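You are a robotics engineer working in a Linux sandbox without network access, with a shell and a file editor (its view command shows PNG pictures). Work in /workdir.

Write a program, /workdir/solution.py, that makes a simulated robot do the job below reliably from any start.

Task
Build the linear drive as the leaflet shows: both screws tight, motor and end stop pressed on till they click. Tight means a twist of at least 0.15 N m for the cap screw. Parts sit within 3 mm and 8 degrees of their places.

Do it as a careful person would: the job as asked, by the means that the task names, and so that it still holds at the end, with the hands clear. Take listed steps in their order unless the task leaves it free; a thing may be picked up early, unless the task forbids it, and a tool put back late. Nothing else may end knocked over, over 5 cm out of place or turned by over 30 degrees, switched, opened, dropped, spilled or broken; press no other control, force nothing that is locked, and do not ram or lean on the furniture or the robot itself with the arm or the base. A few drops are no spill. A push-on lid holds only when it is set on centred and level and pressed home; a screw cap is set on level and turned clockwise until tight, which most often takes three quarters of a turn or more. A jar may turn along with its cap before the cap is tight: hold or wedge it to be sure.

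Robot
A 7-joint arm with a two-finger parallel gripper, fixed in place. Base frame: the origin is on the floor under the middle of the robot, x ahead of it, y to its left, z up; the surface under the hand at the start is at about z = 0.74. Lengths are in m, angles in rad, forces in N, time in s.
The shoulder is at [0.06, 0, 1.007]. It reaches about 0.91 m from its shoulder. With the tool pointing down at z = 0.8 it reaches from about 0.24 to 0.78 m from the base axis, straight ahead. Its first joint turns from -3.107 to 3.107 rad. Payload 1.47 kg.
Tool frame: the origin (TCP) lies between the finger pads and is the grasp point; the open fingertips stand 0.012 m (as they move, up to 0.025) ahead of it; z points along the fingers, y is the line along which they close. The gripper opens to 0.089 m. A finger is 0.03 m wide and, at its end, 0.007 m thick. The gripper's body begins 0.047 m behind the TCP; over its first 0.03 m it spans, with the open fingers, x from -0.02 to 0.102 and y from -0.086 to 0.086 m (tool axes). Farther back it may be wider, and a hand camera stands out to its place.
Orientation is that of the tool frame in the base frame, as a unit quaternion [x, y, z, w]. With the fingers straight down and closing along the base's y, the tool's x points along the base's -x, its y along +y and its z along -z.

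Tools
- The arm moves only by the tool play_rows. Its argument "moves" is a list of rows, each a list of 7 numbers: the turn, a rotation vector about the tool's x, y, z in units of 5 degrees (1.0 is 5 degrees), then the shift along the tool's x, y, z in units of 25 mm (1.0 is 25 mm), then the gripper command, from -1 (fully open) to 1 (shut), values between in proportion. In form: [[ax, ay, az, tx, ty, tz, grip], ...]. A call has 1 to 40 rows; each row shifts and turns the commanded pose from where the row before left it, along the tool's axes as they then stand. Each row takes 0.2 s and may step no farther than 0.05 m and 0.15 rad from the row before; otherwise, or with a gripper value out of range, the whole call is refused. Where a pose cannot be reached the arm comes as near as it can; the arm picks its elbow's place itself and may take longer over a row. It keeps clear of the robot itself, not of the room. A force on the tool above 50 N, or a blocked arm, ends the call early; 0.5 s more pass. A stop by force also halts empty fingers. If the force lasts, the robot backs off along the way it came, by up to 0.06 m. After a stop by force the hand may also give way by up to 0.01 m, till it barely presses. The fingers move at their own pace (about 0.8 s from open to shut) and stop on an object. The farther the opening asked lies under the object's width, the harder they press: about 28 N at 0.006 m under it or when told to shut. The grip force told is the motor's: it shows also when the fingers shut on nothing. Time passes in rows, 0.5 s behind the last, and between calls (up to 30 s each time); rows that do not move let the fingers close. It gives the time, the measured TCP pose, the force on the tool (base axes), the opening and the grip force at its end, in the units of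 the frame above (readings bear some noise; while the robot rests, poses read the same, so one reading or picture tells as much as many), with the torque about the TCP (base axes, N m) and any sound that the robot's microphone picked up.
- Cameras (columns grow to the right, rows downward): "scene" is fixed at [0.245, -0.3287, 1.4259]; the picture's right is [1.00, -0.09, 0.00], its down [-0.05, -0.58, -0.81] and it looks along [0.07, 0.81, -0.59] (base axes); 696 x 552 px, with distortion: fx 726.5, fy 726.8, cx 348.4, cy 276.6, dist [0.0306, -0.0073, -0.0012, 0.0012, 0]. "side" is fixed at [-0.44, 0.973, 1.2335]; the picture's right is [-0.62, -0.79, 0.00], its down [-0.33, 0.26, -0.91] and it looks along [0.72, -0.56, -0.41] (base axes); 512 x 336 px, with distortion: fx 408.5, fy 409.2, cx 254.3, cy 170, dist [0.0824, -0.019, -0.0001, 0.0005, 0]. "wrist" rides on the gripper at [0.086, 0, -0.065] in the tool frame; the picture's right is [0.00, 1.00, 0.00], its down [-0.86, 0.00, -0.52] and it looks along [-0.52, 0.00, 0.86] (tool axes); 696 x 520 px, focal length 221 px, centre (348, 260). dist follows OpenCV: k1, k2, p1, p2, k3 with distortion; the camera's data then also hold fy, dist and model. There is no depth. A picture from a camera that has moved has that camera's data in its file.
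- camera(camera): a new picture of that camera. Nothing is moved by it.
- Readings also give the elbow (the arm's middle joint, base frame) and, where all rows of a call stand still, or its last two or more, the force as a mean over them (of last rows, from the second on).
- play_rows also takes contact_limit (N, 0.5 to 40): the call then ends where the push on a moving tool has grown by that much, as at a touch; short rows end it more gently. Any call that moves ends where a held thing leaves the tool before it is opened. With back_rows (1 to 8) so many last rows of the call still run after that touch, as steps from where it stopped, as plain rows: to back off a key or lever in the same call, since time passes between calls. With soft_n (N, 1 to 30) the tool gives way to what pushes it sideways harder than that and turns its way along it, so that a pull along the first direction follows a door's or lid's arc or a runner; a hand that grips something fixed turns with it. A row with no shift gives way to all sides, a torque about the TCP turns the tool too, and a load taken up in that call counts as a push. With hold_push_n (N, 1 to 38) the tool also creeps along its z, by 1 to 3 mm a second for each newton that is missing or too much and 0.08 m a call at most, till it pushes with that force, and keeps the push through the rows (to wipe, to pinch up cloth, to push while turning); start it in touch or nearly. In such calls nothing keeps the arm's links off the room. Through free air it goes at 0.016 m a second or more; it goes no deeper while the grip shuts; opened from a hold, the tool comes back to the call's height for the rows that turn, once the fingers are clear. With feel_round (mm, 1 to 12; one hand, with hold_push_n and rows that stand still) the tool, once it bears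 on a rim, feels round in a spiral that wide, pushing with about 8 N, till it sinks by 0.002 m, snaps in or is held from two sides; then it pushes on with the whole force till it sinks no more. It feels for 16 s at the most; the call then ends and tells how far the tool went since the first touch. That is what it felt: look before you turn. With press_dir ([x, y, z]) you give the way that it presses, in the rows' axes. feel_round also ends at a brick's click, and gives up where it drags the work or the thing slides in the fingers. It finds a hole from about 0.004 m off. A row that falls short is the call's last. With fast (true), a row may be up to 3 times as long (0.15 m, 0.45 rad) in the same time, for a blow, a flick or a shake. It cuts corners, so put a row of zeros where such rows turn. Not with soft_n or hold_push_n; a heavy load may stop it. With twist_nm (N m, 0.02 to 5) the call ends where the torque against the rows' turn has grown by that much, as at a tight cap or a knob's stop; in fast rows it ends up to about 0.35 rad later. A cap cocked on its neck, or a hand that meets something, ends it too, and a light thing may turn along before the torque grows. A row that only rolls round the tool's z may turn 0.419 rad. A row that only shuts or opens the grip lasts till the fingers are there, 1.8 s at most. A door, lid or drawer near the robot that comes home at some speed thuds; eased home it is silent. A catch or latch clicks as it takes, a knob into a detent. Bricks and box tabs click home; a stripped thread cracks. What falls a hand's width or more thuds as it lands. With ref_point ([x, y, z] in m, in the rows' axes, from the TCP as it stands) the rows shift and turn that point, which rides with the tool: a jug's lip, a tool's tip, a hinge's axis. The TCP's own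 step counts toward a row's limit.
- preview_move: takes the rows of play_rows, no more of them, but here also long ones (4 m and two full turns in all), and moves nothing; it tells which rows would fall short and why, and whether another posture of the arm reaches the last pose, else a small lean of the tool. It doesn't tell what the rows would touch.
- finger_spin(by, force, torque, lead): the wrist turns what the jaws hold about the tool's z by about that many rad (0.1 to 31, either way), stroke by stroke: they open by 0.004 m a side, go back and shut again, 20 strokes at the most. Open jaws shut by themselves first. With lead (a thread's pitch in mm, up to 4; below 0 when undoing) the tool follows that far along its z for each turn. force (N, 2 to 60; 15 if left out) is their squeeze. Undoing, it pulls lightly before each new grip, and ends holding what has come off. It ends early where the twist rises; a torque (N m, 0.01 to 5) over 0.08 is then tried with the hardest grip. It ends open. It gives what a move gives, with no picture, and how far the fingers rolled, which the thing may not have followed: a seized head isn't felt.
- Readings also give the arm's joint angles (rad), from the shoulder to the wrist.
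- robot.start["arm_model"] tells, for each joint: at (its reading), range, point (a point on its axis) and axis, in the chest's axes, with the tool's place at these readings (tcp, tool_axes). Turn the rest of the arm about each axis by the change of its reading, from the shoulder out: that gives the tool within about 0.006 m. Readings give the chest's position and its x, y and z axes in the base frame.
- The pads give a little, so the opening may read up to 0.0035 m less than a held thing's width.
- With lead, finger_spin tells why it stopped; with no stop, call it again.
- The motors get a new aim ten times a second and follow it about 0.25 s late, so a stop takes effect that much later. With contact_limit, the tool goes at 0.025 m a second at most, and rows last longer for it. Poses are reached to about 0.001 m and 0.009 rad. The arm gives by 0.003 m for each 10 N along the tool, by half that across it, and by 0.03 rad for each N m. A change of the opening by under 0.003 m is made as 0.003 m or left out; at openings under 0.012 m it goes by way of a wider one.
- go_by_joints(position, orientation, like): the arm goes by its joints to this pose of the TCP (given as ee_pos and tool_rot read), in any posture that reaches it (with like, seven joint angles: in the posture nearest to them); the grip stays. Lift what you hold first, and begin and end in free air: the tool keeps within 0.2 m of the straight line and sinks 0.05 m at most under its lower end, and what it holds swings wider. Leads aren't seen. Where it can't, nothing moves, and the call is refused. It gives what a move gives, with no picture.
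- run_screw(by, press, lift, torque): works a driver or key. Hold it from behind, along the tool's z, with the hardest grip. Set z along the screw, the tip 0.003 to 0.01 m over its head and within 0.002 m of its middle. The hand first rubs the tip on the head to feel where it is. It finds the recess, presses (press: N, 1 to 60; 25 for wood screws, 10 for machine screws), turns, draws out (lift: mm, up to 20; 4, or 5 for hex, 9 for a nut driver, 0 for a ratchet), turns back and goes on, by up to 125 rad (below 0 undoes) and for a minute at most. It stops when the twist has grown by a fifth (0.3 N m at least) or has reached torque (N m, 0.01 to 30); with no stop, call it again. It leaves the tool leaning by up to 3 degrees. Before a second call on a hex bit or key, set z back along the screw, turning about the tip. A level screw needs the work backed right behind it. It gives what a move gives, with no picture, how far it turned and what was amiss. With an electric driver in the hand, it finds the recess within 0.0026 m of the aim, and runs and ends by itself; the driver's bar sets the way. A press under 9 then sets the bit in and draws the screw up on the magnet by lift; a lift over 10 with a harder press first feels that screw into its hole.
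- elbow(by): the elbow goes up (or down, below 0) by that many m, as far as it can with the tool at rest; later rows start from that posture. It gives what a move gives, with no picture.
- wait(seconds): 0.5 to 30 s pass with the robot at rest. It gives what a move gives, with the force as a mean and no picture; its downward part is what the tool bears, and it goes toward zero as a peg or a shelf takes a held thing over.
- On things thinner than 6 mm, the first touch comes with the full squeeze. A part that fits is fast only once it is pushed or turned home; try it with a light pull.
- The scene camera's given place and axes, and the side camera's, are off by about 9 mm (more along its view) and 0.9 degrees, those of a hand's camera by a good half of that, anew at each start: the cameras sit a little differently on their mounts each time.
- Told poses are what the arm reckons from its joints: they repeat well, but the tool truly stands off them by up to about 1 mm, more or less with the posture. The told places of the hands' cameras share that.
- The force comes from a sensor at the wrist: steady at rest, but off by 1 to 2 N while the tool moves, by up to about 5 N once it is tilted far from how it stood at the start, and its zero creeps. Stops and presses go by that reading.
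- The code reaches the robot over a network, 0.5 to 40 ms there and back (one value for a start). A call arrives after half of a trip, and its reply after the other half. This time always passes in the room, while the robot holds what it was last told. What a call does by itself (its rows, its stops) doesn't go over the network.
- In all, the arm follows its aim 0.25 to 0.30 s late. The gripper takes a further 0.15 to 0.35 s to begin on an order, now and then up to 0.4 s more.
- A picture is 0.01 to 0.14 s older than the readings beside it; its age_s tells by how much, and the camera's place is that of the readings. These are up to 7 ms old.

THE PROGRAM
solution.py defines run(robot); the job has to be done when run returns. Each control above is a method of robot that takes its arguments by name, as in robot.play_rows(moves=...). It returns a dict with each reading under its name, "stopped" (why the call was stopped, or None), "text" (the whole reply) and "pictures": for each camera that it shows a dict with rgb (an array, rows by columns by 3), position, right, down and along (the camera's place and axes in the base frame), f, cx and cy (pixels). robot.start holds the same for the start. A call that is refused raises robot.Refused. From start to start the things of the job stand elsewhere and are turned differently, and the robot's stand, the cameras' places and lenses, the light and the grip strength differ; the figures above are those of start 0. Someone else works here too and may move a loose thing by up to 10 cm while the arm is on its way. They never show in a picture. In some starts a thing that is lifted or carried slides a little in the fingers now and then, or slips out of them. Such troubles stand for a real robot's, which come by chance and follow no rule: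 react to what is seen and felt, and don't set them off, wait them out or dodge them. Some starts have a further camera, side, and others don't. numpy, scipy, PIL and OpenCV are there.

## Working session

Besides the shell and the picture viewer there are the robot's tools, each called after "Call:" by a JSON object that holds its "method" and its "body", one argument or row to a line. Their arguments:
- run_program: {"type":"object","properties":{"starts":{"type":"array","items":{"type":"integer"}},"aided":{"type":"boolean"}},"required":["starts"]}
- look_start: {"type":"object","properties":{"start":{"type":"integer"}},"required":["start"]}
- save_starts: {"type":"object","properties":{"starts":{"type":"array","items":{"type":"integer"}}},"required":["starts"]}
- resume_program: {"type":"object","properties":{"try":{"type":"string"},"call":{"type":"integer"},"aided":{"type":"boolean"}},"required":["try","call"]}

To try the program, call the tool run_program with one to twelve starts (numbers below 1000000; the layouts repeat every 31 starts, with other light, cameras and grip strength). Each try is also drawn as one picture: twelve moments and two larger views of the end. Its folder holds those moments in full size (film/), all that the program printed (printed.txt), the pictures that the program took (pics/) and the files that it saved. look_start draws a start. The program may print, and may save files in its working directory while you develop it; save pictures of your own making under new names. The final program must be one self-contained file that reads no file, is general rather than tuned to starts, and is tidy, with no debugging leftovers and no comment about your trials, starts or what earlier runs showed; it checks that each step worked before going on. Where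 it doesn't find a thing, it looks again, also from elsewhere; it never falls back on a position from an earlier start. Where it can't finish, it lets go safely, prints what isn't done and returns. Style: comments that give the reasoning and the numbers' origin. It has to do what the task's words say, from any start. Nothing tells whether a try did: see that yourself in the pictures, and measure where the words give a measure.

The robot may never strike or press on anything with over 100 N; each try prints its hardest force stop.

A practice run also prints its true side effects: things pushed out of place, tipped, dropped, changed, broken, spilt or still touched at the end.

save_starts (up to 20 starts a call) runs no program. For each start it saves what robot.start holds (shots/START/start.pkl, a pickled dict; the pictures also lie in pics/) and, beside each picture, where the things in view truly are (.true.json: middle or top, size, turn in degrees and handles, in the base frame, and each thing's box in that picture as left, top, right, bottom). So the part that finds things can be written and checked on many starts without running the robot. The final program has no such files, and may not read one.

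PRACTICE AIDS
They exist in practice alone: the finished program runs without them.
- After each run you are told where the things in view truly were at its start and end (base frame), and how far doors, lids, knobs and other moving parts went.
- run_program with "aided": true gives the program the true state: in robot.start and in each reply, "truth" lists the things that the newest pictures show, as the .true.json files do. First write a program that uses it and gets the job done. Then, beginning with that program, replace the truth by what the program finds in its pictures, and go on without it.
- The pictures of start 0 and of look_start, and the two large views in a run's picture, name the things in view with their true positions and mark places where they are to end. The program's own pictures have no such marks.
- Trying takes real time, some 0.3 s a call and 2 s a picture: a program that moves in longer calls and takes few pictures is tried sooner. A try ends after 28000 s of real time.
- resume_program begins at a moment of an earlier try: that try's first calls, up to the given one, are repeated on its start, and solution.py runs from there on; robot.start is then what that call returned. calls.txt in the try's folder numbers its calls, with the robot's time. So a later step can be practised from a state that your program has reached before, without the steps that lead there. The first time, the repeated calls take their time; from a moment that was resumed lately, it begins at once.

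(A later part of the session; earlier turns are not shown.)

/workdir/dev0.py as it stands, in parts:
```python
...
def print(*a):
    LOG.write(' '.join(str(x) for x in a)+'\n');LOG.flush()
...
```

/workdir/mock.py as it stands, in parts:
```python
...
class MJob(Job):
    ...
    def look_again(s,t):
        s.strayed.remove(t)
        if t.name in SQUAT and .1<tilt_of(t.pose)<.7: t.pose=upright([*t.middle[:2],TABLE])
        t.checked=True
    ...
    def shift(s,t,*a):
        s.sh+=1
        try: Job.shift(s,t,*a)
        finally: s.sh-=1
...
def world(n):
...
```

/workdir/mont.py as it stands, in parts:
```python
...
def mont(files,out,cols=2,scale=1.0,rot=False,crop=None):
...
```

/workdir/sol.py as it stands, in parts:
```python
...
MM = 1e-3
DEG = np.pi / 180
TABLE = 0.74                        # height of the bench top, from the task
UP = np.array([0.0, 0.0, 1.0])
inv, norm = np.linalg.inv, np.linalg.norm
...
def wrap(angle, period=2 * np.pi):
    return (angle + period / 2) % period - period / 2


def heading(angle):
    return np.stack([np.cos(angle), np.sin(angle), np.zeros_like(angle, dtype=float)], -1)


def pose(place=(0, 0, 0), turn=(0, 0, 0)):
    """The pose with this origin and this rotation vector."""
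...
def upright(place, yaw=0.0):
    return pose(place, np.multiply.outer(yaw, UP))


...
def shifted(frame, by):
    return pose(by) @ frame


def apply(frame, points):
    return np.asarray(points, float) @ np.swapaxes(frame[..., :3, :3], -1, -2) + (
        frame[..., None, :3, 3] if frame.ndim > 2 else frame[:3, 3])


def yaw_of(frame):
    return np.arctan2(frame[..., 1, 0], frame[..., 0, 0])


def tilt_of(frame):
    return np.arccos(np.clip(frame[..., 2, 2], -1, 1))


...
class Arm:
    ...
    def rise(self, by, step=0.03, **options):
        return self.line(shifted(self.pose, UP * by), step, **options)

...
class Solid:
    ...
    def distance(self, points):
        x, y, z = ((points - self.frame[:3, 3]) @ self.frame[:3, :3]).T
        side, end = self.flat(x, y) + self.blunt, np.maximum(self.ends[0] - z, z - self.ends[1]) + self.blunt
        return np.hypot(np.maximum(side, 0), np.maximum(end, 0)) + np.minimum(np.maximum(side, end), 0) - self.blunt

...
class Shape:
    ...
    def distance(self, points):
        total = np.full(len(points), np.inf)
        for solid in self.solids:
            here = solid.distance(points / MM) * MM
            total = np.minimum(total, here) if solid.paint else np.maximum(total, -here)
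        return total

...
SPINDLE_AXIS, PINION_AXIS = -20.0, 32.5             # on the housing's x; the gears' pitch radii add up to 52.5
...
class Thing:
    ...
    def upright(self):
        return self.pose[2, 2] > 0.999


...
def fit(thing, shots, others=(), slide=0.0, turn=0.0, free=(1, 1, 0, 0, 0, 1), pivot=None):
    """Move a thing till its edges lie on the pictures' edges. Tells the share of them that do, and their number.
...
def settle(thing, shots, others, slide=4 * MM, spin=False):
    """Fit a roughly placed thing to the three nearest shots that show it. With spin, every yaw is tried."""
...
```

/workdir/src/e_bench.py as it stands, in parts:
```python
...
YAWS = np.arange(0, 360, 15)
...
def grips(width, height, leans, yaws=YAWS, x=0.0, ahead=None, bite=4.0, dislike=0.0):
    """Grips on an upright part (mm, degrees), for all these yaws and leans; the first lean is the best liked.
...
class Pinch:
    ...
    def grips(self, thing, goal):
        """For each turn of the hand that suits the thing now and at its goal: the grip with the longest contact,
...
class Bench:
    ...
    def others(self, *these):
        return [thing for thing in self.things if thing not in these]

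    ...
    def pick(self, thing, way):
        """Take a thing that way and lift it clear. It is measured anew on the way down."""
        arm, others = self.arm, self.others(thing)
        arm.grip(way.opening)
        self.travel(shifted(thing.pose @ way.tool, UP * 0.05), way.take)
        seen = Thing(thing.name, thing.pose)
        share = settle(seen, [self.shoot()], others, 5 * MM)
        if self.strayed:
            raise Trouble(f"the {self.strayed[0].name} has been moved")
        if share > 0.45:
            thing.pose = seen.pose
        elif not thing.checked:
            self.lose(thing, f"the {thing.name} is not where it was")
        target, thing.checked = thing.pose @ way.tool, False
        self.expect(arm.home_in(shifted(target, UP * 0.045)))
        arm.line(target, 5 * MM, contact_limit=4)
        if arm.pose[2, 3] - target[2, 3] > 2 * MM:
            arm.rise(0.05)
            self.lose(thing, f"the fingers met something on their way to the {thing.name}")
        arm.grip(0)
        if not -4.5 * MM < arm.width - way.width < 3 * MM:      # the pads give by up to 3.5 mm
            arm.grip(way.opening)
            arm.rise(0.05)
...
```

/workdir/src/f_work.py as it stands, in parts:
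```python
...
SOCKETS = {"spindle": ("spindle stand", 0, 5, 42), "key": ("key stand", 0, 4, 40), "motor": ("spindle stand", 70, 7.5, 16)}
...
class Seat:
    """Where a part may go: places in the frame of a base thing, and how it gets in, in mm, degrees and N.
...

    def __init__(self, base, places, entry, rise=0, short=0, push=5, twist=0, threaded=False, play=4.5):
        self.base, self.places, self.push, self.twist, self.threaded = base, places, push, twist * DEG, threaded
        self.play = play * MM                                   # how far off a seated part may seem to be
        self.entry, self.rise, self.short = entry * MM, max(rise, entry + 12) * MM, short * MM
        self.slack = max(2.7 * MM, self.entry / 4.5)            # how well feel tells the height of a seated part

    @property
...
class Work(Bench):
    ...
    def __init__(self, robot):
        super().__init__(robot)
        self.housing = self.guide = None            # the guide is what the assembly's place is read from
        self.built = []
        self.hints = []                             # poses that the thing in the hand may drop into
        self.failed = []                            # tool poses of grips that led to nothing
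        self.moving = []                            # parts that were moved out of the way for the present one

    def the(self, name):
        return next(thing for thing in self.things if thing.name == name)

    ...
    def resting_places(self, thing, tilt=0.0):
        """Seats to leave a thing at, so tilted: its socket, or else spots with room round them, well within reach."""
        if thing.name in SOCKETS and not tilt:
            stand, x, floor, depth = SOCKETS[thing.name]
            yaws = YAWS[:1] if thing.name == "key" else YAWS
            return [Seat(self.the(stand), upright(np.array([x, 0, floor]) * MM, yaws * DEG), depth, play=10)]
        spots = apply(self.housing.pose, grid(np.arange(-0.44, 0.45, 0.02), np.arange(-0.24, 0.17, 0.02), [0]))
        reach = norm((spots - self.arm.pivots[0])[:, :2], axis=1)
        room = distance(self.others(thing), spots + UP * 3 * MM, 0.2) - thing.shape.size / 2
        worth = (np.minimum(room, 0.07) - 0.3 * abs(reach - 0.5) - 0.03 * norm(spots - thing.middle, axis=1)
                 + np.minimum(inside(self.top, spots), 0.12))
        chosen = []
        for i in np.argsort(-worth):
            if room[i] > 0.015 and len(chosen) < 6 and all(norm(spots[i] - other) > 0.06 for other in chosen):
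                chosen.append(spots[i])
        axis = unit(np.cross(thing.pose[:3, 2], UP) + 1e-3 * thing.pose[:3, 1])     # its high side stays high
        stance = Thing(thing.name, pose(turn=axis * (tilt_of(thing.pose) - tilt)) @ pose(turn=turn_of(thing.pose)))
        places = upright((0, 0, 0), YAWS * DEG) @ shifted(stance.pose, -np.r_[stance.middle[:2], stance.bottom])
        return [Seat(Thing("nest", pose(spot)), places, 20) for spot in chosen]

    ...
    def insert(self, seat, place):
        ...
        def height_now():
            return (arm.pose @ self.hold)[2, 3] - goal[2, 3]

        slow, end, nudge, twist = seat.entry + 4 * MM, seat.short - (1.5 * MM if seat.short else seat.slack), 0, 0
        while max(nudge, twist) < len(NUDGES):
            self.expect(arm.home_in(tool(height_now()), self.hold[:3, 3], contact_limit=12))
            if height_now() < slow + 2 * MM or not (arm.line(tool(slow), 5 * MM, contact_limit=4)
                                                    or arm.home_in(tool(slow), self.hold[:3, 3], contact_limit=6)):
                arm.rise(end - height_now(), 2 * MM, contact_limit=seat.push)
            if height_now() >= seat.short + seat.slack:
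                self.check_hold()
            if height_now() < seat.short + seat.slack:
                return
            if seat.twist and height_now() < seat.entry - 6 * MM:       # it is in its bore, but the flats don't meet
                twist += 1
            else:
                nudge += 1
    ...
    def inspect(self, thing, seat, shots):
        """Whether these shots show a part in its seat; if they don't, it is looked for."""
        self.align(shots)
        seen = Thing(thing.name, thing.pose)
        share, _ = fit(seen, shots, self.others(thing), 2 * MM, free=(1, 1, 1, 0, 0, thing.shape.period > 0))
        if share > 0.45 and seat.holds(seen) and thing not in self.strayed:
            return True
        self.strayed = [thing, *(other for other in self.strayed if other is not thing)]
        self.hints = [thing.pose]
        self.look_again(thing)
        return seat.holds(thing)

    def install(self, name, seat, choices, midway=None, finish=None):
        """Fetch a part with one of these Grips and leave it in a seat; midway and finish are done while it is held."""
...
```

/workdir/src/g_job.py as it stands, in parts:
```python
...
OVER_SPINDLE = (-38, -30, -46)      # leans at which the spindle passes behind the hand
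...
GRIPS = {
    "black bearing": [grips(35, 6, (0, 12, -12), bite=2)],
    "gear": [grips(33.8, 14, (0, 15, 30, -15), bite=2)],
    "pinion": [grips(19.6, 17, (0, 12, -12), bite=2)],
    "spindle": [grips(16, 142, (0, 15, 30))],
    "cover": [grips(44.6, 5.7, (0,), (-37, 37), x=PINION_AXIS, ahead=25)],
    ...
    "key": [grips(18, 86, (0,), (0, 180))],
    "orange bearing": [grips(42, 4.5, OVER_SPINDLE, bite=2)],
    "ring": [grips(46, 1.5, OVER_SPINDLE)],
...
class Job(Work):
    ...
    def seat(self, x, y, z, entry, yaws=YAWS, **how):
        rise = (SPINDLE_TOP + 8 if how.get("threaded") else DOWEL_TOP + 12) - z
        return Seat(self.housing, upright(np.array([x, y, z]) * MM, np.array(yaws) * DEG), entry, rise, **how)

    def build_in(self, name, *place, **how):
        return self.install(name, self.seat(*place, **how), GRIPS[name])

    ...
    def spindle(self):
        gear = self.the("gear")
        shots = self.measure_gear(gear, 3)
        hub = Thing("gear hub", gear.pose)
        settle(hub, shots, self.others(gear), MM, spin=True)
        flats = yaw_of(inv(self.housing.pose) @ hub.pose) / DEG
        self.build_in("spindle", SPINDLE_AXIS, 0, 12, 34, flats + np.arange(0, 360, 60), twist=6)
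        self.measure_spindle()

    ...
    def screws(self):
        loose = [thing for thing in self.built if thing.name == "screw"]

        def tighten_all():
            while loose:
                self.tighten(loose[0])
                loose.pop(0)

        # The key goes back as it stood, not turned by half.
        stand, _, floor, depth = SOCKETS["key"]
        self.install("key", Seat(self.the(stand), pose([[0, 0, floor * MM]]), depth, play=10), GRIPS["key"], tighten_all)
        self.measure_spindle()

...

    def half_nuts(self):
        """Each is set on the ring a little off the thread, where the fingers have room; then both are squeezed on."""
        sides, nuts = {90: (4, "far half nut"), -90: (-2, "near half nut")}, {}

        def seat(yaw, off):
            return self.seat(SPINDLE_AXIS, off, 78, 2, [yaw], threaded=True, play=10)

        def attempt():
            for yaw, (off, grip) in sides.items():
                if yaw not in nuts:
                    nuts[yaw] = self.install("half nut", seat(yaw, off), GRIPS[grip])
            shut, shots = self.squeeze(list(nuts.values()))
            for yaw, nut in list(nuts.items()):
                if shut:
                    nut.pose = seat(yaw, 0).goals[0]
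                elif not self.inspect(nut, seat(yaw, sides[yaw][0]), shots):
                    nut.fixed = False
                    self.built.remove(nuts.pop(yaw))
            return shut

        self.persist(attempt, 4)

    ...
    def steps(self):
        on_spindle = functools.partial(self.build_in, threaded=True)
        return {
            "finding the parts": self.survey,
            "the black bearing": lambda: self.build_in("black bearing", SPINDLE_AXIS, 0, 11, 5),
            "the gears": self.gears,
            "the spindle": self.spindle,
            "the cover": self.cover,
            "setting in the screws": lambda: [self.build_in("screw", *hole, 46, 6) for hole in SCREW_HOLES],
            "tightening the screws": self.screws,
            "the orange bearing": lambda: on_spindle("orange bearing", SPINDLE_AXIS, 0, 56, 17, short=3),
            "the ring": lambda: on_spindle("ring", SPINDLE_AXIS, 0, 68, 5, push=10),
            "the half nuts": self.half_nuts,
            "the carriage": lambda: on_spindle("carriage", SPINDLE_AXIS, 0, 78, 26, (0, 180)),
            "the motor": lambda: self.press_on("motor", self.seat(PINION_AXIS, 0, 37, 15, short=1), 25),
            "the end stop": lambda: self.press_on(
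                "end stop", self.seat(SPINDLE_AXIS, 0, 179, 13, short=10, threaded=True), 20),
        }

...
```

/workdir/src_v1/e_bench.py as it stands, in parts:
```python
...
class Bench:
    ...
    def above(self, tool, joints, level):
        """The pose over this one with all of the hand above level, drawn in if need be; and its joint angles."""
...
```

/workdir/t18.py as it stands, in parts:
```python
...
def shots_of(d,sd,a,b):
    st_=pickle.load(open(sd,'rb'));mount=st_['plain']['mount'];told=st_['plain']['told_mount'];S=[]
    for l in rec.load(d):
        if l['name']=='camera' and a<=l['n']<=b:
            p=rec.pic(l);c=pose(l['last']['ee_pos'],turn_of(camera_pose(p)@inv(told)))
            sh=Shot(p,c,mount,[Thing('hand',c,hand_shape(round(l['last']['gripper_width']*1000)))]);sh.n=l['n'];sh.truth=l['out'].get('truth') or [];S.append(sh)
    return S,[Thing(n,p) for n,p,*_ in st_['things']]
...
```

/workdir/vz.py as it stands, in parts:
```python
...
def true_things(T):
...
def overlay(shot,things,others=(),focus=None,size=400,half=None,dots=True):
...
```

```bash
cd /workdir; cat t21.py; echo ------; cat t22.py; echo -----; cat t18.py | head -40; cat vz.py | head -60
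```

```text
from vz import *
import sys,re,os
def picks(dirs,names):
  for d in dirs:
    S=run_shots(d);txt=open(f'runs/{d}/log.txt').read()
    for m in re.finditer(r'  (\d+) \d+s pick ([a-z ]+) \[(.*?)\] w \d+ lean (\S+) cost \S+\n   picked w (\S+) F (\d+) err \((\S+) (\S+) (\S+)\|.*? share (\S+)',txt):
        n,name=int(m[1]),m[2]
        if name not in names: continue
        a,b=[s for s in S if s.n>n][:2];p=np.array(m[3].split(),float)
        TT=[true_things(s.truth) for s in(a,b)];tr=[min([t for t in T if t.name==name],key=lambda t:norm(t.middle-p),default=None) for T in TT]
        if None in tr or tr[0].t['tilt'] not in(0,180) or tr[0].pose[2,3]>.742: continue
        for t in tr: t.pose[2,3]=TABLE
        yield d,name,float(m[4]),(a,b),tr,[[x for x in T if x is not t] for T,t in zip(TT,tr)],p
if __name__=='__main__':
  ims=[]
  for d,name,lean,sh,tr,o,p in picks(['028_start69'],('orange bearing','ring','carriage')):
    for s,t,oo in zip(sh,tr,o):
        fit(t,[s],oo,3*MM,free=(1,1,0,0,0,t.shape.period>0));ims.append(overlay(s,[t],oo,size=480))
  mont.mont(ims[0::2]+ims[1::2],'v/a.png',3)
------
from t21 import *
import collections
R_=collections.defaultdict(list)
dirs=[os.path.basename(d) for d in sorted(glob.glob('runs/02[568]_*')+glob.glob('runs/030_*'))]
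D=list(picks(dirs[int(sys.argv[1])::2],NAMES.values()))
for d,name,lean,(a,b),tr,o,p in D:
    if name in('key','spindle'): continue
    f=unit(b.carrier[:3,0]*[1,1,0]);R=np.array([f,np.cross(UP,f),UP]);t=tr[0];per=t.shape.period>0
    k=Thing(name,t.pose);settle(k,[a],o[0],3*MM);e1=R@(k.middle-t.middle)*1e3
    g=Thing(name,k.pose);fit(g,[b],o[1],free=(1,0,0,0,0,0),pivot=pose(g.middle,turn_of(b.carrier@pose(turn=(0,0,np.pi/2)))))
    c=b.carrier;b.carrier=shifted(c,k.middle-g.middle);b.hand[0].pose=b.carrier
    sh=fit(k,[a,b],o[0],free=(1,1,1,0,0,per))[0];e2=R@(k.middle-t.middle)*1e3
    print(name.replace(' ','_'),d,lean,'%.2f %.2f %.2f %.2f %.2f'%(e1[0],e2[0],e2[2],(R@(p-t.middle))[0]*1e3,sh),flush=True)
-----
# tune key shape
from vz import *
import sol,itertools
def shots_of(d,sd,a,b):
    st_=pickle.load(open(sd,'rb'));mount=st_['plain']['mount'];told=st_['plain']['told_mount'];S=[]
    for l in rec.load(d):
        if l['name']=='camera' and a<=l['n']<=b:
            p=rec.pic(l);c=pose(l['last']['ee_pos'],turn_of(camera_pose(p)@inv(told)))
            sh=Shot(p,c,mount,[Thing('hand',c,hand_shape(round(l['last']['gripper_width']*1000)))]);sh.n=l['n'];sh.truth=l['out'].get('truth') or [];S.append(sh)
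    return S,[Thing(n,p) for n,p,*_ in st_['things']]
if __name__=='__main__':
  S,TH=shots_of('031_start96','runs/030_start96/state_346.pkl',0,392)
  key=[t for t in TH if t.name=='key'][0];others=[t for t in TH if t is not key]
  hold=np.array([[-1,-.0068,.0019,-.0003],[-.0068,1,-.0005,-.0001],[-.0019,-.0005,-1,.1145],[0,0,0,1]])
  def test(shape):
    out=[]
    for grp in ([S[0]],S[1:4],[S[4]]):
        k=Thing('key',key.pose,shape);out.append(fit(k,grp,others,2*MM)[0]);out.append(((k.middle-key.middle)*1e3)[:2].round(1))
    k=Thing('key',S[6].carrier@hold,shape);pv=S[6].carrier@pose((0,0,.015));out.append(fit(k,[S[6]],others,free=(0,0,1,0,1,0),pivot=pv)[0]);out.append(((inv(S[6].carrier)@k.pose)[:3,3]*1e3).round(1))
    return ' '.join('%.2f'%o if np.isscalar(o) else str(o) for o in out)
  for hl,hh,hw,c,b,z in [(38,10,9,6,6,98),(38,10,9,5,5,98),(38,10,9,7,7,98),(38,9,9,6,6,99),(38,11,9,7,7,97),(38,11,9,6,6,97),(38,10,9,7,6,98),(38,10,9,6,5,98),(38,10,9,6,6,97.5)]:
    print(hl,hh,hw,c,b,z,test(Shape(slab(hh,hw,-hl,hl,'orange',z=z,turn=ALONG_X,corner=c,blunt=b),rod(3.1,0,90,'dark'),period=np.pi)))
import numpy as np,cv2,pickle,rec,mont,st
from sol import *
np.set_printoptions(precision=3,suppress=True,linewidth=200)
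MOUNT = pose((0.086, 0, -0.065), turn_of(np.array([[0, -0.8557, -0.5174], [1, 0, 0], [0, -0.5174, 0.8557]])))
NAMES={'small black ball bearing':'black bearing','white gear wheel':'gear','brass pinion':'pinion','short threaded spindle':'spindle','blue housing cover':'cover','large orange ball bearing':'orange bearing','red buffer ring':'ring','bronze half nut':'half nut','green nut carriage':'carriage','cap screw':'screw','yellow end stop':'end stop','black motor':'motor','gear housing':'housing','tee handled hex key':'key'}
def true_things(T):
    out=[]
    for t in T:
        n=NAMES.get(t['name'])
        if not n: continue
        p=upright([*t['centre'][:2],t['foot_top_z'][0]],np.radians(t['yaw']))
        if n=='housing': p=p@pose([0,0,-.005])
        if n=='half nut': p=p@pose([-.0075,0,0])
        out.append(Thing(n,p));out[-1].t=t
    return out
def mkshot(p,rd,mount=MOUNT):
    R=np.c_[p['right'],p['down'],p['along']]@MOUNT[:3,:3].T
    c=pose(rd['ee_pos'],turn_of(R))
    return Shot(p,c,mount,[Thing('hand',c,hand_shape(round(rd['gripper_width']*1000)))])
def survey(s,mount=MOUNT,tag=None,run='021'): return [mkshot(rec.pic(l),l['last'],mount) for l in rec.shots(f'{run}_start{s}',tag)]
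def oldmount(s):
    c=np.load(f'cal{s}.npy');return pose([.0862,0,-.0644],turn_of(MOUNT))@pose(c[:3],c[3:])
def geoshots(mount): 
    out=[]
    for l in pickle.load(open('geo.pkl','rb')): s=mkshot(l['pic'],l['rd'],mount);s.tag=l['tag'];out.append(s)
    return out
def overlay(shot,things,others=(),focus=None,size=400,half=None,dots=True):
    f=focus or things[0]
    c=shot.project(f.middle);h=half or np.abs(shot.project(apply(f.pose,np.vstack(f.shape.hulls)))-c).max()*1.2+3
    k=size/(2*h);A=np.array([[k,0,size/2-k*c[0]],[0,k,size/2-k*c[1]]])
    im=cv2.warpAffine(np.uint8(np.clip(255*(shot.image[...,::-1]/255)**.7,0,255)),A,(size,size),flags=cv2.INTER_CUBIC)
    if dots:
      for t in things:
        e=Edges(shot,t,[o for o in list(others)+list(things) if o is not t])
        for u in e.lay(t.pose)[0]@A[:,:2].T+A[:,2]: cv2.circle(im,(round(u[0]*4),round(u[1]*4)),4,(255,0,255),-1,cv2.LINE_AA,2)
    return im
def best(shots,t,n,others=()):
    sc=[]
    for s in shots:
        e=Edges(s,t,others);p=s.project(t.middle)
        sc.append(len(e.points)/max(norm(s.camera[:3,3]-t.middle),.12)**1.5*(((p>25)&(p<s.bounds-25)).all()))
    return [shots[i] for i in np.argsort(sc)[::-1][:n]]
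def fixed(p):
    return Shot(p,pose(p['position'],turn_of(np.c_[p['right'],p['down'],p['along']])),np.eye(4))
def true_H(TT):
    for n,off in (('housing',(0,0,0)),('spindle',(.16,.06,.005)),('key',(.255,-.035,.004))):
        for t in TT:
            if t.name==n: return t.pose@pose(-np.array(off))
pal=np.array([(120,160,120),(70,100,70),(255,255,255),(130,130,130),(0,0,0),(30,50,30),(255,0,0),(255,150,100),(0,255,0),(0,0,255),(0,128,255),(0,255,255),(0,110,160),(0,70,100),(255,0,255),(200,150,200)],np.uint8)
import json,glob
def run_start(d):
    L=rec.load(d);s=dict(L[0]['out']);s['pictures']={}
    for f in glob.glob(f'/workdir/runs/{d}/pics/000_*.json'):
        p=json.load(open(f));p['rgb']=cv2.imread(f[:-4]+'png')[...,::-1].copy();s['pictures'][f.split('_')[-1][:-5]]=p
    return s,L
def run_shots(d,a=0,b=10**6,mount=None):
    """shots of a run between calls a and b, with truth"""
    s,L=run_start(d);T=pose(s['ee_pos'],Rotation.from_quat(s['tool_rot']).as_rotvec());told=inv(T)@camera_pose(s['pictures']['wrist']);out=[]
    if mount is None:
        mount=told
```

```bash
cd /workdir; cat > t23.py <<'EOF'
from t18 import *
S,TH=shots_of('033_start96','runs/032_start96/state_541.pkl',0,560)
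print([s.n for s in S])
ob=[t for t in TH if t.name=='orange bearing'][0];others=[t for t in TH if t is not ob]
tr=[t for t in true_things(S[0].truth) if t.name=='orange bearing'][0];print(tr.middle,ob.middle)
ims=[]
for sl in (0,5*MM):
    k=Thing(ob.name,ob.pose);sh=settle(k,[S[0]],others,sl);print(sl,sh,(k.middle-tr.middle)*1e3);ims.append(overlay(S[0],[k],others,size=500))
ims.append(overlay(S[0],[tr],others,size=500))
ims.append(overlay(S[0],[tr],others,size=500,dots=False))
mont.mont(ims,'v/a.png',2)
EOF
python t23.py
```

```text
[547, 552, 559]
[0.171 0.434 0.746] [0.172 0.435 0.746]
0 0.4564983025718093 [1.116 2.465 0.   ]
0.005 0.4854214972696578 [1.089 2.589 0.   ]
```

View /workdir/v/a.png

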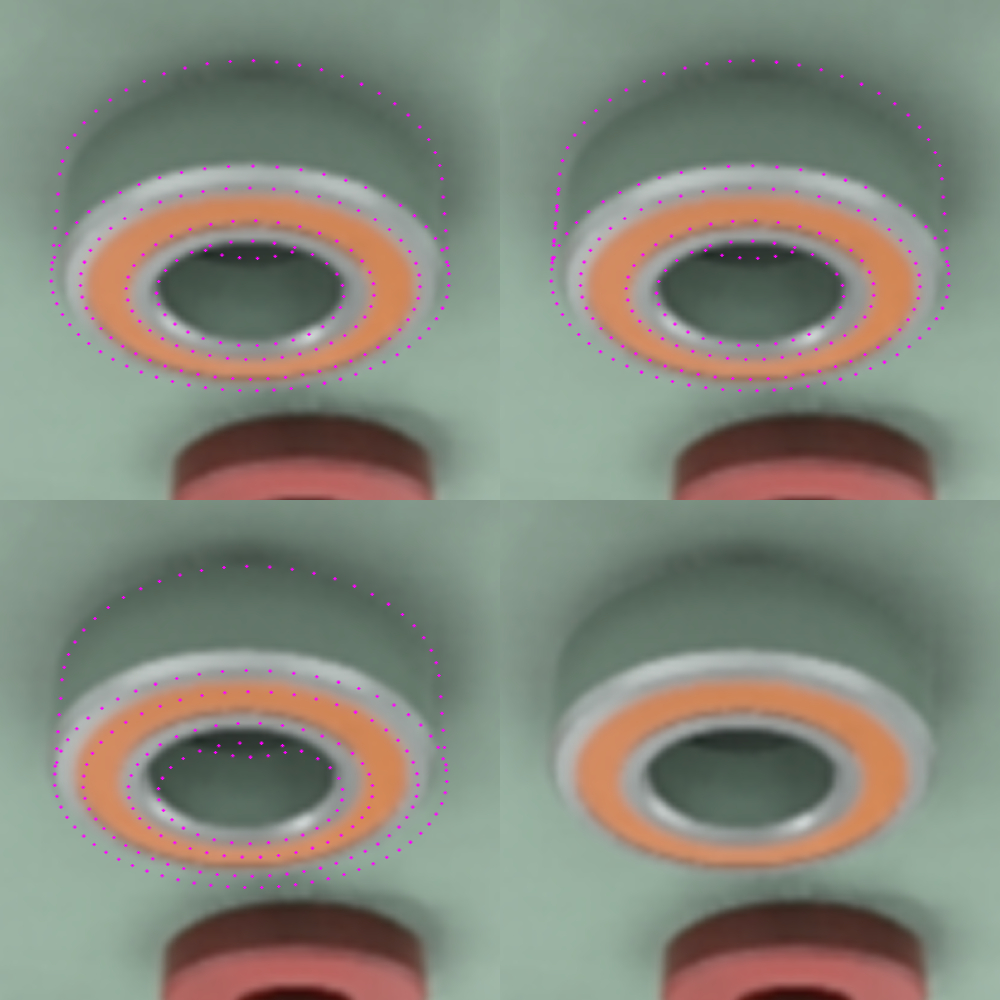

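```bash
cd /workdir; python - <<'EOF'
import re
def sub(f,a,b):
    s=open(f).read();assert s.count(a)==1,(f,a,s.count(a));open(f,'w').write(s.replace(a,b))
sub('src/e_bench.py','''        if share > 0.45:
            thing.pose = seen.pose
        elif''','''        if share > 0.45:
            # To a low camera, an error of height looks like one of distance: that stays as it was seen from above.
            ahead, change = heading(yaw_of(arm.pose)), seen.middle - thing.middle
            low = arm.pose[2, 0] < -0.4 and norm(change) < 4 * MM
            thing.pose = shifted(seen.pose, -ahead * (change @ ahead) * low)
        elif''')
sub('src/f_work.py','''    def __init__(self, base, places, entry, rise=0, short=0, push=5, twist=0, threaded=False, play=4.5):
        self.base, self.places, self.push, self.twist, self.threaded = base, places, push, twist * DEG, threaded
        self.play = play * MM                                   # how far off a seated part may seem to be
        self.entry, self.rise, self.short = entry * MM, max(rise, entry + 12) * MM, short * MM
        self.slack = max(2.7 * MM, self.entry / 4.5)            # how well feel tells the height of a seated part
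''','''    def __init__(self, base, places, entry, rise=0, short=0, push=5, twist=0, threaded=False, play=4.5, slack=2.7):
        self.base, self.places, self.push, self.twist, self.threaded = base, places, push, twist * DEG, threaded
        self.play, self.slack = play * MM, slack * MM           # how far aside and how high a seated part may seem
        self.entry, self.rise, self.short = entry * MM, max(rise, entry + 12) * MM, short * MM
''')
sub('src/f_work.py','''yaws * DEG), depth, play=10)]''','''yaws * DEG), depth,
                         play=10, slack=depth / 4)]''')
sub('src/f_work.py','''places, 20) for spot''','''places, 20, slack=4.5) for spot''')
sub('src/f_work.py','''arm.rise(end - height_now(), 2 * MM, contact_limit=seat.push)''',
'''arm.rise(end - height_now(), MM if seat.push < 4 else 2 * MM, contact_limit=seat.push)''')
sub('src/f_work.py','''        seen = Thing(thing.name, thing.pose)
        share, _ = fit(seen, shots, self.others(thing), 2 * MM, free=(1, 1, 1, 0, 0, thing.shape.period > 0))
        if share''','''        tries = [Thing(thing.name, shifted(thing.pose, UP * high * MM)) for high in (0, 4)]
        shares = [fit(seen, shots, self.others(thing), 2 * MM, free=(1, 1, 1, 0, 0, thing.shape.period > 0))[0]
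                  for seen in tries]
        share, seen = shares[0], tries[int(shares[1] > shares[0] + 0.05)]
        if share''')
sub('src/g_job.py','grips(42, 4.5, OVER_SPINDLE, bite=2)','grips(42, 3, OVER_SPINDLE, bite=0.7)')
sub('src/g_job.py','''flats + np.arange(0, 360, 60), twist=6)''','''flats + np.arange(0, 360, 60), twist=6, slack=7.5)''')
sub('src/g_job.py','''        stand, _, floor, depth = SOCKETS["key"]
        self.install("key", Seat(self.the(stand), pose([[0, 0, floor * MM]]), depth, play=10), GRIPS["key"], tighten_all)
''','''        self.install("key", self.resting_places(self.the("key"))[0], GRIPS["key"], tighten_all)
''')
sub('src/g_job.py','''        # The key goes back as it stood, not turned by half.
''','')
sub('src/f_work.py','''            yaws = YAWS[:1] if thing.name == "key" else YAWS
''','''            yaws = YAWS[:1] if thing.name == "key" else YAWS    # the key goes back as it stood
''')
sub('src/g_job.py','''    def half_nuts(self):''','''    def orange_bearing(self):
        """A hard touch on the spindle's shoulder would cock it. The pads meet the cover's rim 3 mm before it is home."""
        bearing = self.build_in("orange bearing", SPINDLE_AXIS, 0, 56, 17, short=3, push=3, threaded=True)
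        self.the("spindle").pose = shifted(bearing.pose, -UP * 44 * MM)

    def half_nuts(self):''')
sub('src/g_job.py','''lambda: on_spindle("orange bearing", SPINDLE_AXIS, 0, 56, 17, short=3),''','''self.orange_bearing,''')
sub('src/g_job.py','''0, 78, 26, (0, 180)),''','''0, 78, 26, (0, 180), slack=5.5),''')
sub('src/g_job.py','''0, 37, 15, short=1), 25)''','''0, 37, 15, short=1, slack=3.3), 25)''')
EOF
python build.py; cat lg.py; cat mock.py; python lg.py 028 | grep -n "028_start73" 
```

```text
# condensed logs: python lg.py RUN
import sys,glob,re
for d in sorted(glob.glob(f'/workdir/runs/{sys.argv[1]}_start*'),key=lambda d:int(d.split('start')[1])):
    print('==',d.split('/')[-1]);cur='';sc=[]
    for l in open(d+'/log.txt'):
        l=l.rstrip()
        if 'INSTALL' in l: cur=l;t0=int(l.split()[0]);continue
        if 'screw:' in l: sc.append(('T' if 'twist' in l else 'n' if 'recess' in l else '-' if 'None' in l else l.split('screw:')[1].split('turned')[0])+l.split('turned')[1].split()[0]);continue
        if ' tight ' in l: print('   ',' '.join(sc),l.strip());sc=[];continue
        show=any(k in l for k in('!!','LOOK','found','SHIFT','CLEAR','ASIDE','STRAYED','SLID','False','END','Trace','Error','File','closely','DROP','seam','MOVE'))
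        m=re.search(r'err \((\S+) (\S+) (\S+)\|(\S+)',l)
        if m and 'hold' in l and (max(abs(float(x)) for x in m.groups()[:3])>2 or abs(float(m.group(4)))>6): show=True
        if ' cost ' in l and float(l.split('cost')[1])>2.5: show=True
        if 'click' in l and 'snap' not in l: show=True
        if ' cost ' in l: tp=int(l.split()[0])
        if 'inserted' in l and 'key' not in cur and int(l.split()[0])-tp>42: show=True;l+=' calls %d'%(int(l.split()[0])-tp)
        if show:
            if cur and not cur.startswith('~'): print(cur);cur='~'+cur
            print(l[:170])
# kinematic smoke test of the whole flow on true layouts (no pictures, no contacts)
from vz import *
import sol,sys,time,traceback
class Fake:
    class Refused(Exception): pass
    def __init__(s,n): s.start=st.start(n)
class MArm(Arm):
    n=0
    def _go(s,T):
        j,c=s.solve(T[None],s.joints);s.joints=j[0];s.pose=T;s.n+=1
        if not np.isfinite(c[0]): s.bad=getattr(s,'bad',0)+1
    def play(s,rows,**o): s.heard+='snap ' if 'hold_push_n' in o else ''
    def line(s,T,step=0,**o): s._go(T)
    def jump(s,j): s.joints=j;s.pose=s.chain(j[None])[0][0];s.n+=1
    def grip(s,o): s.opening=o;s.width=max(o,s.next if o<.03 else 0)
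    next=0
class L:
    def __init__(s,*a): pass
    def follow(s,h,shot): return h
class Sh: 
    def __init__(s,c): s.camera=c
class MJob(Job):
    def shoot(s,p=None): return Sh(s.arm.pose@s.mount)
    def pick(s,t,way):
        s.out.append('%s%s:%.1f'%('>' if s.sh else '',t.name[:4],way.cost));s.arm.next=way.width;Job.pick(s,t,way);s.arm.next=0
    def look_again(s,t):
        s.strayed.remove(t)
        if t.name in SQUAT and .1<tilt_of(t.pose)<.7: t.pose=upright([*t.middle[:2],TABLE])
        t.checked=True
    def inspect(s,*a): return True
    def tighten(s,screw): pass
    sh=0
    def shift(s,t,*a):
        s.sh+=1
        try: Job.shift(s,t,*a)
        finally: s.sh-=1
    def squeeze(s,n):
        s.arm.next=.029;r=Job.squeeze(s,n);s.arm.next=0;return r
    def insert(s,seat,place): s.arm.line(shifted(seat.goals[place],UP*seat.short)@inv(s.hold))
    def measure_spindle(s): pass
sol.fit=lambda *a,**k:(1,200);sol.settle=lambda *a,**k:1;sol.Likeness=L;sol.seam=lambda *a:0
SCR=pickle.load(open('scr.pkl','rb'));LEAF=pickle.load(open('leaf.pkl','rb'))
for k,p in LEAF.items():
    if p[0,0]<0: LEAF[k]=p@pose((0,.153,0),(0,0,np.pi))
def world(n):
    j=MJob(Fake(n));j.arm=MArm(j.robot);j.out=[];T=st.truth(n);TT=true_things(T);H=true_H(TT);j.floor=TABLE
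    j.housing=j.guide=j.add(Thing('housing',H),True);j.add(Thing('nest',H),True);j.built=[j.housing]
    for nm,p in (('spindle stand',(.16,.06,0)),('spindle',(.16,.06,.005)),('key stand',(.255,-.035,0)),('key',(.255,-.035,.004))): j.add(Thing(nm,H@pose(p)),'stand' in nm)
    j.add(Thing('leaflet',H@LEAF[n]),True)
    for t in TT:
        if t.name in LOOSE and not any(o.name==t.name and norm(o.middle-t.middle)<.005 for o in j.things):
            if t.t['tilt']>30:
                t.pose=pose(t.t['centre'])@upright((0,0,0),np.radians(t.t['yaw']))@pose(turn=(0,np.radians(t.t['tilt']),0))@pose(-t.shape.middle);t.pose=shifted(t.pose,UP*(TABLE-t.bottom))
            if t.t['tilt']>30 and n in SCR: t.pose=SCR[n]
            j.add(t)
    for name in LOOSE:
        if sum(t.name==name for t in j.things)<LOOSE.count(name): j.out.append('(no %s)'%name);j.add(Thing(name,H@pose((-.05-.06*len(j.out),-.2,0))))
    j.top=ConvexHull(apply(H,grid([-.64,.64],[-.26,.44],[0]))[:,:2])
    return j
if __name__=='__main__':
  for n in eval(sys.argv[1]):
    j=world(n);t0=time.time();sol.print=lambda *a:j.out.append('['+a[0][14:]+']')
    try:
        for name,step in list(j.steps().items())[1:]: step()
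    except (Stuck,Trouble) as e: j.out.append('STUCK '+name+str(e))
    except Exception: j.out.append(traceback.format_exc())
    print(n,*[o for o in dict.fromkeys(j.out) if not(o[-4]==':' and o[0]!='>' and float(o[-3:])<2)],'| %.0fs'%(time.time()-t0),getattr(j.arm,'bad',''),flush=True)
def why(j,tools,opening,skip=(),rise=.05):
    q,c=j.arm.solve(tools);pts,berth=j.outline(opening)
    for T,qq,cc in zip(tools,q,c):
        o=[]
        for t in j.others(*skip):
            r=min((distance([t],apply(shifted(T,UP*h),pts),.02)-berth).min() for h in np.linspace(0,rise,3))
            if r<.002: o.append('%s %.0f'%(t.name,r*1e3))
        print('  yaw %4.0f tilt %3.0f ik %.1f floor %.1f'%(yaw_of(inv(j.housing.pose)@T)/DEG,180-tilt_of(T)/DEG,cc,1e3*(apply(T,pts)[:,2]-berth-TABLE).min()),o,'rate %.1f'%j.rate(T[None],opening,rise,skip)[0][0])
def plot(j,f='v/m.png'):
    im=np.full((560,1000,3),230,np.uint8);px=lambda p:np.int32(apply(inv(j.housing.pose),p)[...,:2]*[1000,-1000]+[500,300])
    for t in j.things:
        for h in t.shape.hulls: cv2.polylines(im,[cv2.convexHull(px(apply(t.pose,h)))],True,(0,0,0),1,cv2.LINE_AA)
        cv2.putText(im,t.name[:6],tuple(map(int,px(t.middle))),0,.4,(0,0,255),1)
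    for r in (.3,.5,.7): cv2.circle(im,tuple(map(int,px(j.arm.pivots[0]))),int(r*1000),(200,150,0),1)
    return im
283:== 028_start73
```

```bash
cd /workdir; awk '/INSTALL screw/{p=1} p' runs/028_start73/log.txt | sed 's/  */ /g' | cut -c1-170 | head -90; echo; awk '/INSTALL screw/{p=1} p' runs/030_start99/log.txt | sed 's/  */ /g' | cut -c1-170 | head -60
```

```text
353 482s INSTALL screw
 353 482s pick screw [0.5974 0.5436 0.7505] w 13 lean 30 cost 0.5
 picked w 0.0115 F 22 err (0.6 0.1 -0.5|0 tilt 0/1) share 0.76
 371 503s hold err (0.2 -0.2 -0.3|0 tilt 0/0) 
 378 512s inserted h 0.7 lean 30 guide (0.4 0.1 -0.6|-0 tilt 0/0)
 inspect True 0.84 seat (-0.3 0.3 -0.5|0 tilt 0/0)
382 516s INSTALL screw
 SHIFT screw
 382 516s pick screw [0.6702 0.3291 0.7464] w 13 lean -1 cost 0.9
 picked w 0.0129 F 22 err (-0.1 0.1 0.4|0 tilt 89/90) share 0.57
 403 546s hold err (-0.9 -0.8 0.1|0 tilt 89/89) 
 410 555s inserted h -0.2 lean -1 guide (0.2 -0.1 -0.6|-0 tilt 0/0)
 414 560s LOOK AGAIN screw [0.3464 0.4177 0.7463] lastfit 0.17 50 (-0.6 -0.3 0.3|0 tilt 89/89)
 closely screw 1.58 [0.3471 0.4182 0.7466]
 429 576s found screw [0.3471 0.4182 0.7466] (0.1 0.2 0.6|0 tilt 91/89)
 SHIFT screw
 429 576s pick screw [0.3471 0.4182 0.7466] w 13 lean -1 cost 0.4
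 picked w 0.0129 F 22 err (0.4 0.5 -0.4|0 tilt 91/89) share 0.68
 443 599s hold err (-0.3 -0.3 -0.3|0 tilt 91/89) 
 453 611s inserted h -0.2 lean -1 guide (0.2 -0.1 -0.6|-0 tilt 0/0)
 457 615s LOOK AGAIN screw [0.3466 0.417 0.7465] lastfit 0.40 53 (-0.4 0.0 0.5|0 tilt 91/89)
 closely screw 1.56 [0.347 0.4167 0.7464]
 471 632s found screw [0.347 0.4167 0.7464] (0.0 -0.3 0.4|0 tilt 89/89)
 SHIFT screw
 471 632s pick screw [0.347 0.4167 0.7464] w 13 lean -1 cost 0.4
 picked w 0.0129 F 22 err (0.2 -0.8 0.4|0 tilt 89/89) share 0.57
 487 660s hold err (0.1 -0.7 -0.0|0 tilt 89/89) 
 489 665s inserted h -0.2 lean -1 guide (0.2 -0.1 -0.6|-0 tilt 0/0)
 493 669s LOOK AGAIN screw [0.3462 0.4168 0.7463] lastfit 0.26 50 (0.2 -1.2 0.3|0 tilt 89/89)
 closely screw 1.56 [0.3461 0.4172 0.7468]
 508 685s found screw [0.3461 0.4172 0.7468] (0.1 -0.8 0.8|0 tilt 92/89)
 SHIFT screw
 508 685s pick screw [0.3461 0.4172 0.7468] w 13 lean -32 cost 0.7
 picked w 0.0129 F 22 err (-0.2 -0.6 0.8|0 tilt 92/89) share 0.73
 523 710s hold err (0.0 -0.0 0.7|0 tilt 92/89) 
 527 717s inserted h -0.1 lean -32 guide (0.2 -0.1 -0.6|-0 tilt 0/0)
 531 721s LOOK AGAIN screw [0.3458 0.4173 0.7467] lastfit 0.37 41 (-0.2 -0.7 0.7|0 tilt 92/89)
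 closely screw 1.62 [0.3459 0.4174 0.7464]
 546 739s found screw [0.3459 0.4174 0.7464] (-0.1 -0.6 0.4|0 tilt 89/89)
 SHIFT screw
 546 739s pick screw [0.3459 0.4174 0.7464] w 13 lean -31 cost 0.7
 picked w 0.0129 F 22 err (0.2 -1.3 0.4|0 tilt 89/90) share 0.59
 564 768s hold err (0.5 -0.7 -0.4|0 tilt 89/90) 
 572 779s inserted h -0.4 lean -31 guide (0.2 -0.1 -0.6|-0 tilt 0/0)
 576 783s LOOK AGAIN screw [0.3468 0.4171 0.7461] lastfit 0.59 49 (0.8 -0.9 0.1|0 tilt 89/89)
 closely screw 1.60 [0.3466 0.4178 0.7465]
 590 799s found screw [0.3466 0.4178 0.7465] (0.6 -0.2 0.5|0 tilt 90/89)
 SHIFT screw
 590 799s pick screw [0.3466 0.4178 0.7465] w 13 lean 30 cost 0.7
 picked w 0.0129 F 22 err (-0.0 -0.5 -0.5|0 tilt 90/89) share 0.59
 605 823s hold err (-0.1 -0.2 -0.5|0 tilt 90/89) 
 607 828s inserted h -0.2 lean 30 guide (0.2 -0.1 -0.6|-0 tilt 0/0)
 611 832s LOOK AGAIN screw [0.3462 0.4175 0.7463] lastfit 0.48 59 (1.2 0.5 0.3|0 tilt 90/89)
 closely screw 1.53 [0.3457 0.4175 0.7464]
 623 845s found screw [0.3457 0.4175 0.7464] (0.7 0.5 0.4|0 tilt 88/89)
 SHIFT screw
 623 845s pick screw [0.3457 0.4175 0.7464] w 13 lean 28 cost 0.8
 picked w 0.0129 F 22 err (1.2 0.9 0.4|0 tilt 88/89) share 0.56
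 640 875s hold err (0.8 0.4 -0.3|0 tilt 89/90) 
 642 879s inserted h -0.5 lean 28 guide (0.2 -0.1 -0.6|-0 tilt 0/0)
 646 884s LOOK AGAIN screw [0.3462 0.4166 0.746 ] lastfit 0.28 51 (0.2 0.6 -0.0|0 tilt 88/89)
 closely screw 1.53 [0.3461 0.4164 0.7463]
 658 897s found screw [0.3461 0.4164 0.7463] (0.1 0.4 0.3|0 tilt 86/89)
 SHIFT screw
 658 897s pick screw [0.3461 0.4164 0.7463] w 13 lean 56 cost 1.4
 picked w 0.0129 F 22 err (-0.1 1.0 0.3|0 tilt 86/90) share 0.53
 677 923s hold err (0.9 0.3 0.3|0 tilt 0/4) 
 680 929s inserted h 0.7 lean -30 guide (0.2 -0.1 -0.6|-0 tilt 0/0)
 684 933s LOOK AGAIN screw [0.3459 0.4176 0.7512] lastfit 0.30 59 (0.9 0.6 1.2|0 tilt 0/0)
 closely screw 1.70 [0.3452 0.4165 0.7505]
 698 948s found screw [0.3452 0.4165 0.7505] (0.2 -0.5 0.5|0 tilt 0/0)
 698 948s pick screw [0.3452 0.4165 0.7505] w 13 lean -15 cost 0.3
 picked w 0.0115 F 22 err (-0.2 -0.0 0.5|0 tilt 0/0) share 0.68
 711 966s hold err (-0.5 -0.6 0.4|0 tilt 0/0) 
 716 973s inserted h 0.8 lean -15 guide (0.4 -0.1 -0.6|-0 tilt 0/0)
 inspect True 0.77 seat (-0.1 0.5 -0.5|0 tilt 0/0)
720 977s INSTALL key
 720 977s pick key [0.601 0.3109 0.7976] w 18 lean 0 cost 0.0
 picked w 0.0181 F 22 err (0.4 -0.4 -0.4|-0 tilt 0/0) share 0.57
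 738 1000s hold err (1.1 -0.7 -0.3|-0 tilt 0/0) 
 screw: None turned 10.6 z 0.9225 w 0.0181
 745 1066s hold err (1.0 0.5 -0.1|0 tilt 2/0) 
 screw: the bit has found no recess turned 0.0 z 0.9181 w 0.0181
 749 1131s hold err (0.2 -0.7 -0.4|-0 tilt 1/0) 
 screw: the bit has found no recess turned 0.0 z 0.9174 w 0.0181
 756 1204s hold err (0.4 -0.7 -0.9|-0 tilt 2/0) 
 screw: the bit has found no recess turned 0.0 z 0.9171 w 0.0181
 763 1275s hold err (0.9 -0.7 -1.2|-0 tilt 2/1) 
 screw: the bit has found no recess turned 0.0 z 0.9165 w 0.0181
 770 1344s hold err (1.1 -1.2 -0.6|0 tilt 1/0) 

321 479s INSTALL screw
 321 479s pick screw [ 0.5384 -0.1566 0.7505] w 13 lean 0 cost 0.2
 !! 333 498s pick Trouble('the fingers did not close on the screw')
 333 498s LOOK AGAIN screw [ 0.5384 -0.1577 0.7505] lastfit 0.85 71 (1.4 -0.7 0.5|0 tilt 0/0)
 closely screw 0.67 [ 0.5655 -0.1495 0.7575]
 closely screw 1.67 [ 0.4874 -0.1303 0.7463]
 370 545s found screw [ 0.4874 -0.1303 0.7463] (0.4 -0.3 0.3|0 tilt 77/76)
 370 545s pick screw [ 0.6808 -0.3306 0.7505] w 13 lean -15 cost 0.3
 picked w 0.0133 F 28 err (0.5 -0.5 -0.5|0 tilt 0/1) share 0.78
 388 569s hold err (0.6 -0.3 -0.3|0 tilt 0/1) 
 395 578s inserted h 0.3 lean -15 guide (0.7 -0.3 -0.6|0 tilt 0/0)
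 inspect True 0.89 seat (0.9 -0.4 -0.5|0 tilt 0/0)
399 582s INSTALL screw
 SHIFT screw
 399 582s pick screw [ 0.4874 -0.1303 0.7463] w 13 lean 2 cost 0.5
 picked w 0.0127 F 28 err (0.3 0.7 0.3|0 tilt 77/76) share 0.61
 419 612s hold err (-0.1 0.7 0.7|0 tilt 77/76) 
 426 621s inserted h -0.3 lean 2 guide (0.9 -0.2 -0.6|0 tilt 0/0)
 430 626s LOOK AGAIN screw [ 0.3914 -0.381 0.746 ] lastfit 0.17 50 (-0.6 1.0 0.0|0 tilt 77/76)
 closely screw 1.62 [ 0.3919 -0.3823 0.7467]
 443 640s found screw [ 0.3919 -0.3823 0.7467] (-0.1 -0.3 0.7|0 tilt 74/76)
 SHIFT screw
 443 640s pick screw [ 0.3919 -0.3823 0.7467] w 13 lean -44 cost 1.2
 picked w 0.0127 F 28 err (-0.8 -2.7 0.7|0 tilt 74/76) share 0.66
 458 662s hold err (-1.1 -0.2 0.2|0 tilt 2/2) SLID [-0.3272 -0. 1.9224] 2.1
 463 670s inserted h 1.1 lean 27 guide (0.9 -0.2 -0.6|0 tilt 0/0)
 467 674s LOOK AGAIN screw [ 0.3918 -0.3795 0.7516] lastfit 0.35 40 (-1.2 -0.5 1.6|0 tilt 0/0)
 closely screw 1.85 [ 0.3929 -0.3795 0.7505]
 480 688s found screw [ 0.3929 -0.3795 0.7505] (-0.1 -0.5 0.5|0 tilt 0/0)
 480 688s pick screw [ 0.3929 -0.3795 0.7505] w 13 lean -15 cost 0.3
 picked w 0.0133 F 28 err (0.5 -0.0 -0.5|0 tilt 0/1) share 0.76
 498 716s hold err (0.4 0.7 0.3|0 tilt 0/1) 
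 508 728s inserted h 0.8 lean -15 guide (1.1 -0.4 -0.6|0 tilt 0/0)
 inspect True 0.84 seat (1.0 -0.3 -0.5|0 tilt 0/0)
STEP 512 tightening the screws
END 512 732.2 cpu 138 MB 292
```

```bash
cd /workdir; cat > t24.py <<'EOF'
from mock import *
rng=np.random.default_rng(int(sys.argv[1]))
name=sys.argv[2];tilts=eval(sys.argv[3])
for k in range(int(sys.argv[4])):
    n=int(rng.integers(31));j=world(n)
    t=[x for x in j.things if x.name==name][0]
    for _ in range(200):
        p=apply(j.housing.pose,(rng.uniform(-.35,.35),rng.uniform(-.22,.15),0))
        if distance(j.others(t),p[None]+UP*.003,.2)[0]>t.shape.size/2+.015 and .3<norm(p[:2]-j.arm.pivots[0][:2])<.72: break
    yaw=rng.uniform(0,6.28);tl=rng.choice(tilts)+rng.normal()*1.5
    t.pose=pose(p)@upright((0,0,0),yaw)@pose(turn=(0,tl*DEG,0))@pose(-t.shape.middle);t.pose=shifted(t.pose,UP*(TABLE-t.bottom))
    t0=time.time();out=[]
    sol.print=lambda *a:out.append('['+a[0][14:]+']')
    try:
        for i in range(5):
            j.shift(t);out.append('%.0f'%(tilt_of(t.pose)/DEG))
            if t in j.strayed: j.look_again(t)
            if tilt_of(t.pose)<.1: break
    except (Trouble,Stuck) as e: out.append(str(e))
    print(n,'r %.2f'%norm(p[:2]-j.arm.pivots[0][:2]),'yaw rel %4.0f'%(wrap(yaw-j.arm.bearing(p))/DEG),'tilt %.0f'%tl,j.out,out,'%.0fs'%(time.time()-t0),flush=True)
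EOF
(python t24.py 1 screw "[76,89]" 8 > a.txt 2>&1 &) ; python t24.py 2 screw "[76,89]" 8 > b.txt 2>&1; sleep 15; cat a.txt b.txt
```

```text
14 r 0.43 yaw rel  -54 tilt 90 ['>scre:2.2'] ['0'] 1s
26 r 0.62 yaw rel   -6 tilt 76 ['>scre:1.5'] ['0'] 1s
0 r 0.58 yaw rel  -83 tilt 85 ['>scre:0.6', '>scre:1.1'] ['85', '0'] 20s
2 r 0.44 yaw rel   -2 tilt 89 ['>scre:0.5', '>scre:0.5', '>scre:0.5', '>scre:0.5', '>scre:1.0'] ['89', '89', '89', '89', '89'] 33s
9 r 0.66 yaw rel  -36 tilt 75 ['>scre:0.5', '>scre:1.1'] ['75', '0'] 16s
27 r 0.43 yaw rel  -99 tilt 77 ['>scre:4.1', '>scre:1.0'] ['77', '0'] 6s
23 r 0.44 yaw rel  144 tilt 88 ['>scre:5.5'] ['0'] 4s
12 r 0.53 yaw rel  144 tilt 90 ['>scre:3.8'] ['0'] 0s
25 r 0.62 yaw rel  157 tilt 77 ['>scre:1.0'] ['0'] 22s
6 r 0.60 yaw rel  174 tilt 88 ['>scre:0.5', '>scre:1.6'] ['88', '0'] 2s
10 r 0.65 yaw rel -133 tilt 74 ['>scre:1.1'] ['0'] 23s
28 r 0.55 yaw rel  -22 tilt 89 ['>scre:0.6', '>scre:2.2'] ['89', '0'] 12s
16 r 0.43 yaw rel  136 tilt 85 ['>scre:1.1'] ['0'] 1s
19 r 0.45 yaw rel  -96 tilt 90 ['>scre:0.5', '>scre:1.2'] ['90', '0'] 6s
2 r 0.33 yaw rel   72 tilt 76 ['>scre:1.1'] ['0'] 3s
18 r 0.62 yaw rel -108 tilt 88 ['>scre:1.1'] ['0'] 8s
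```

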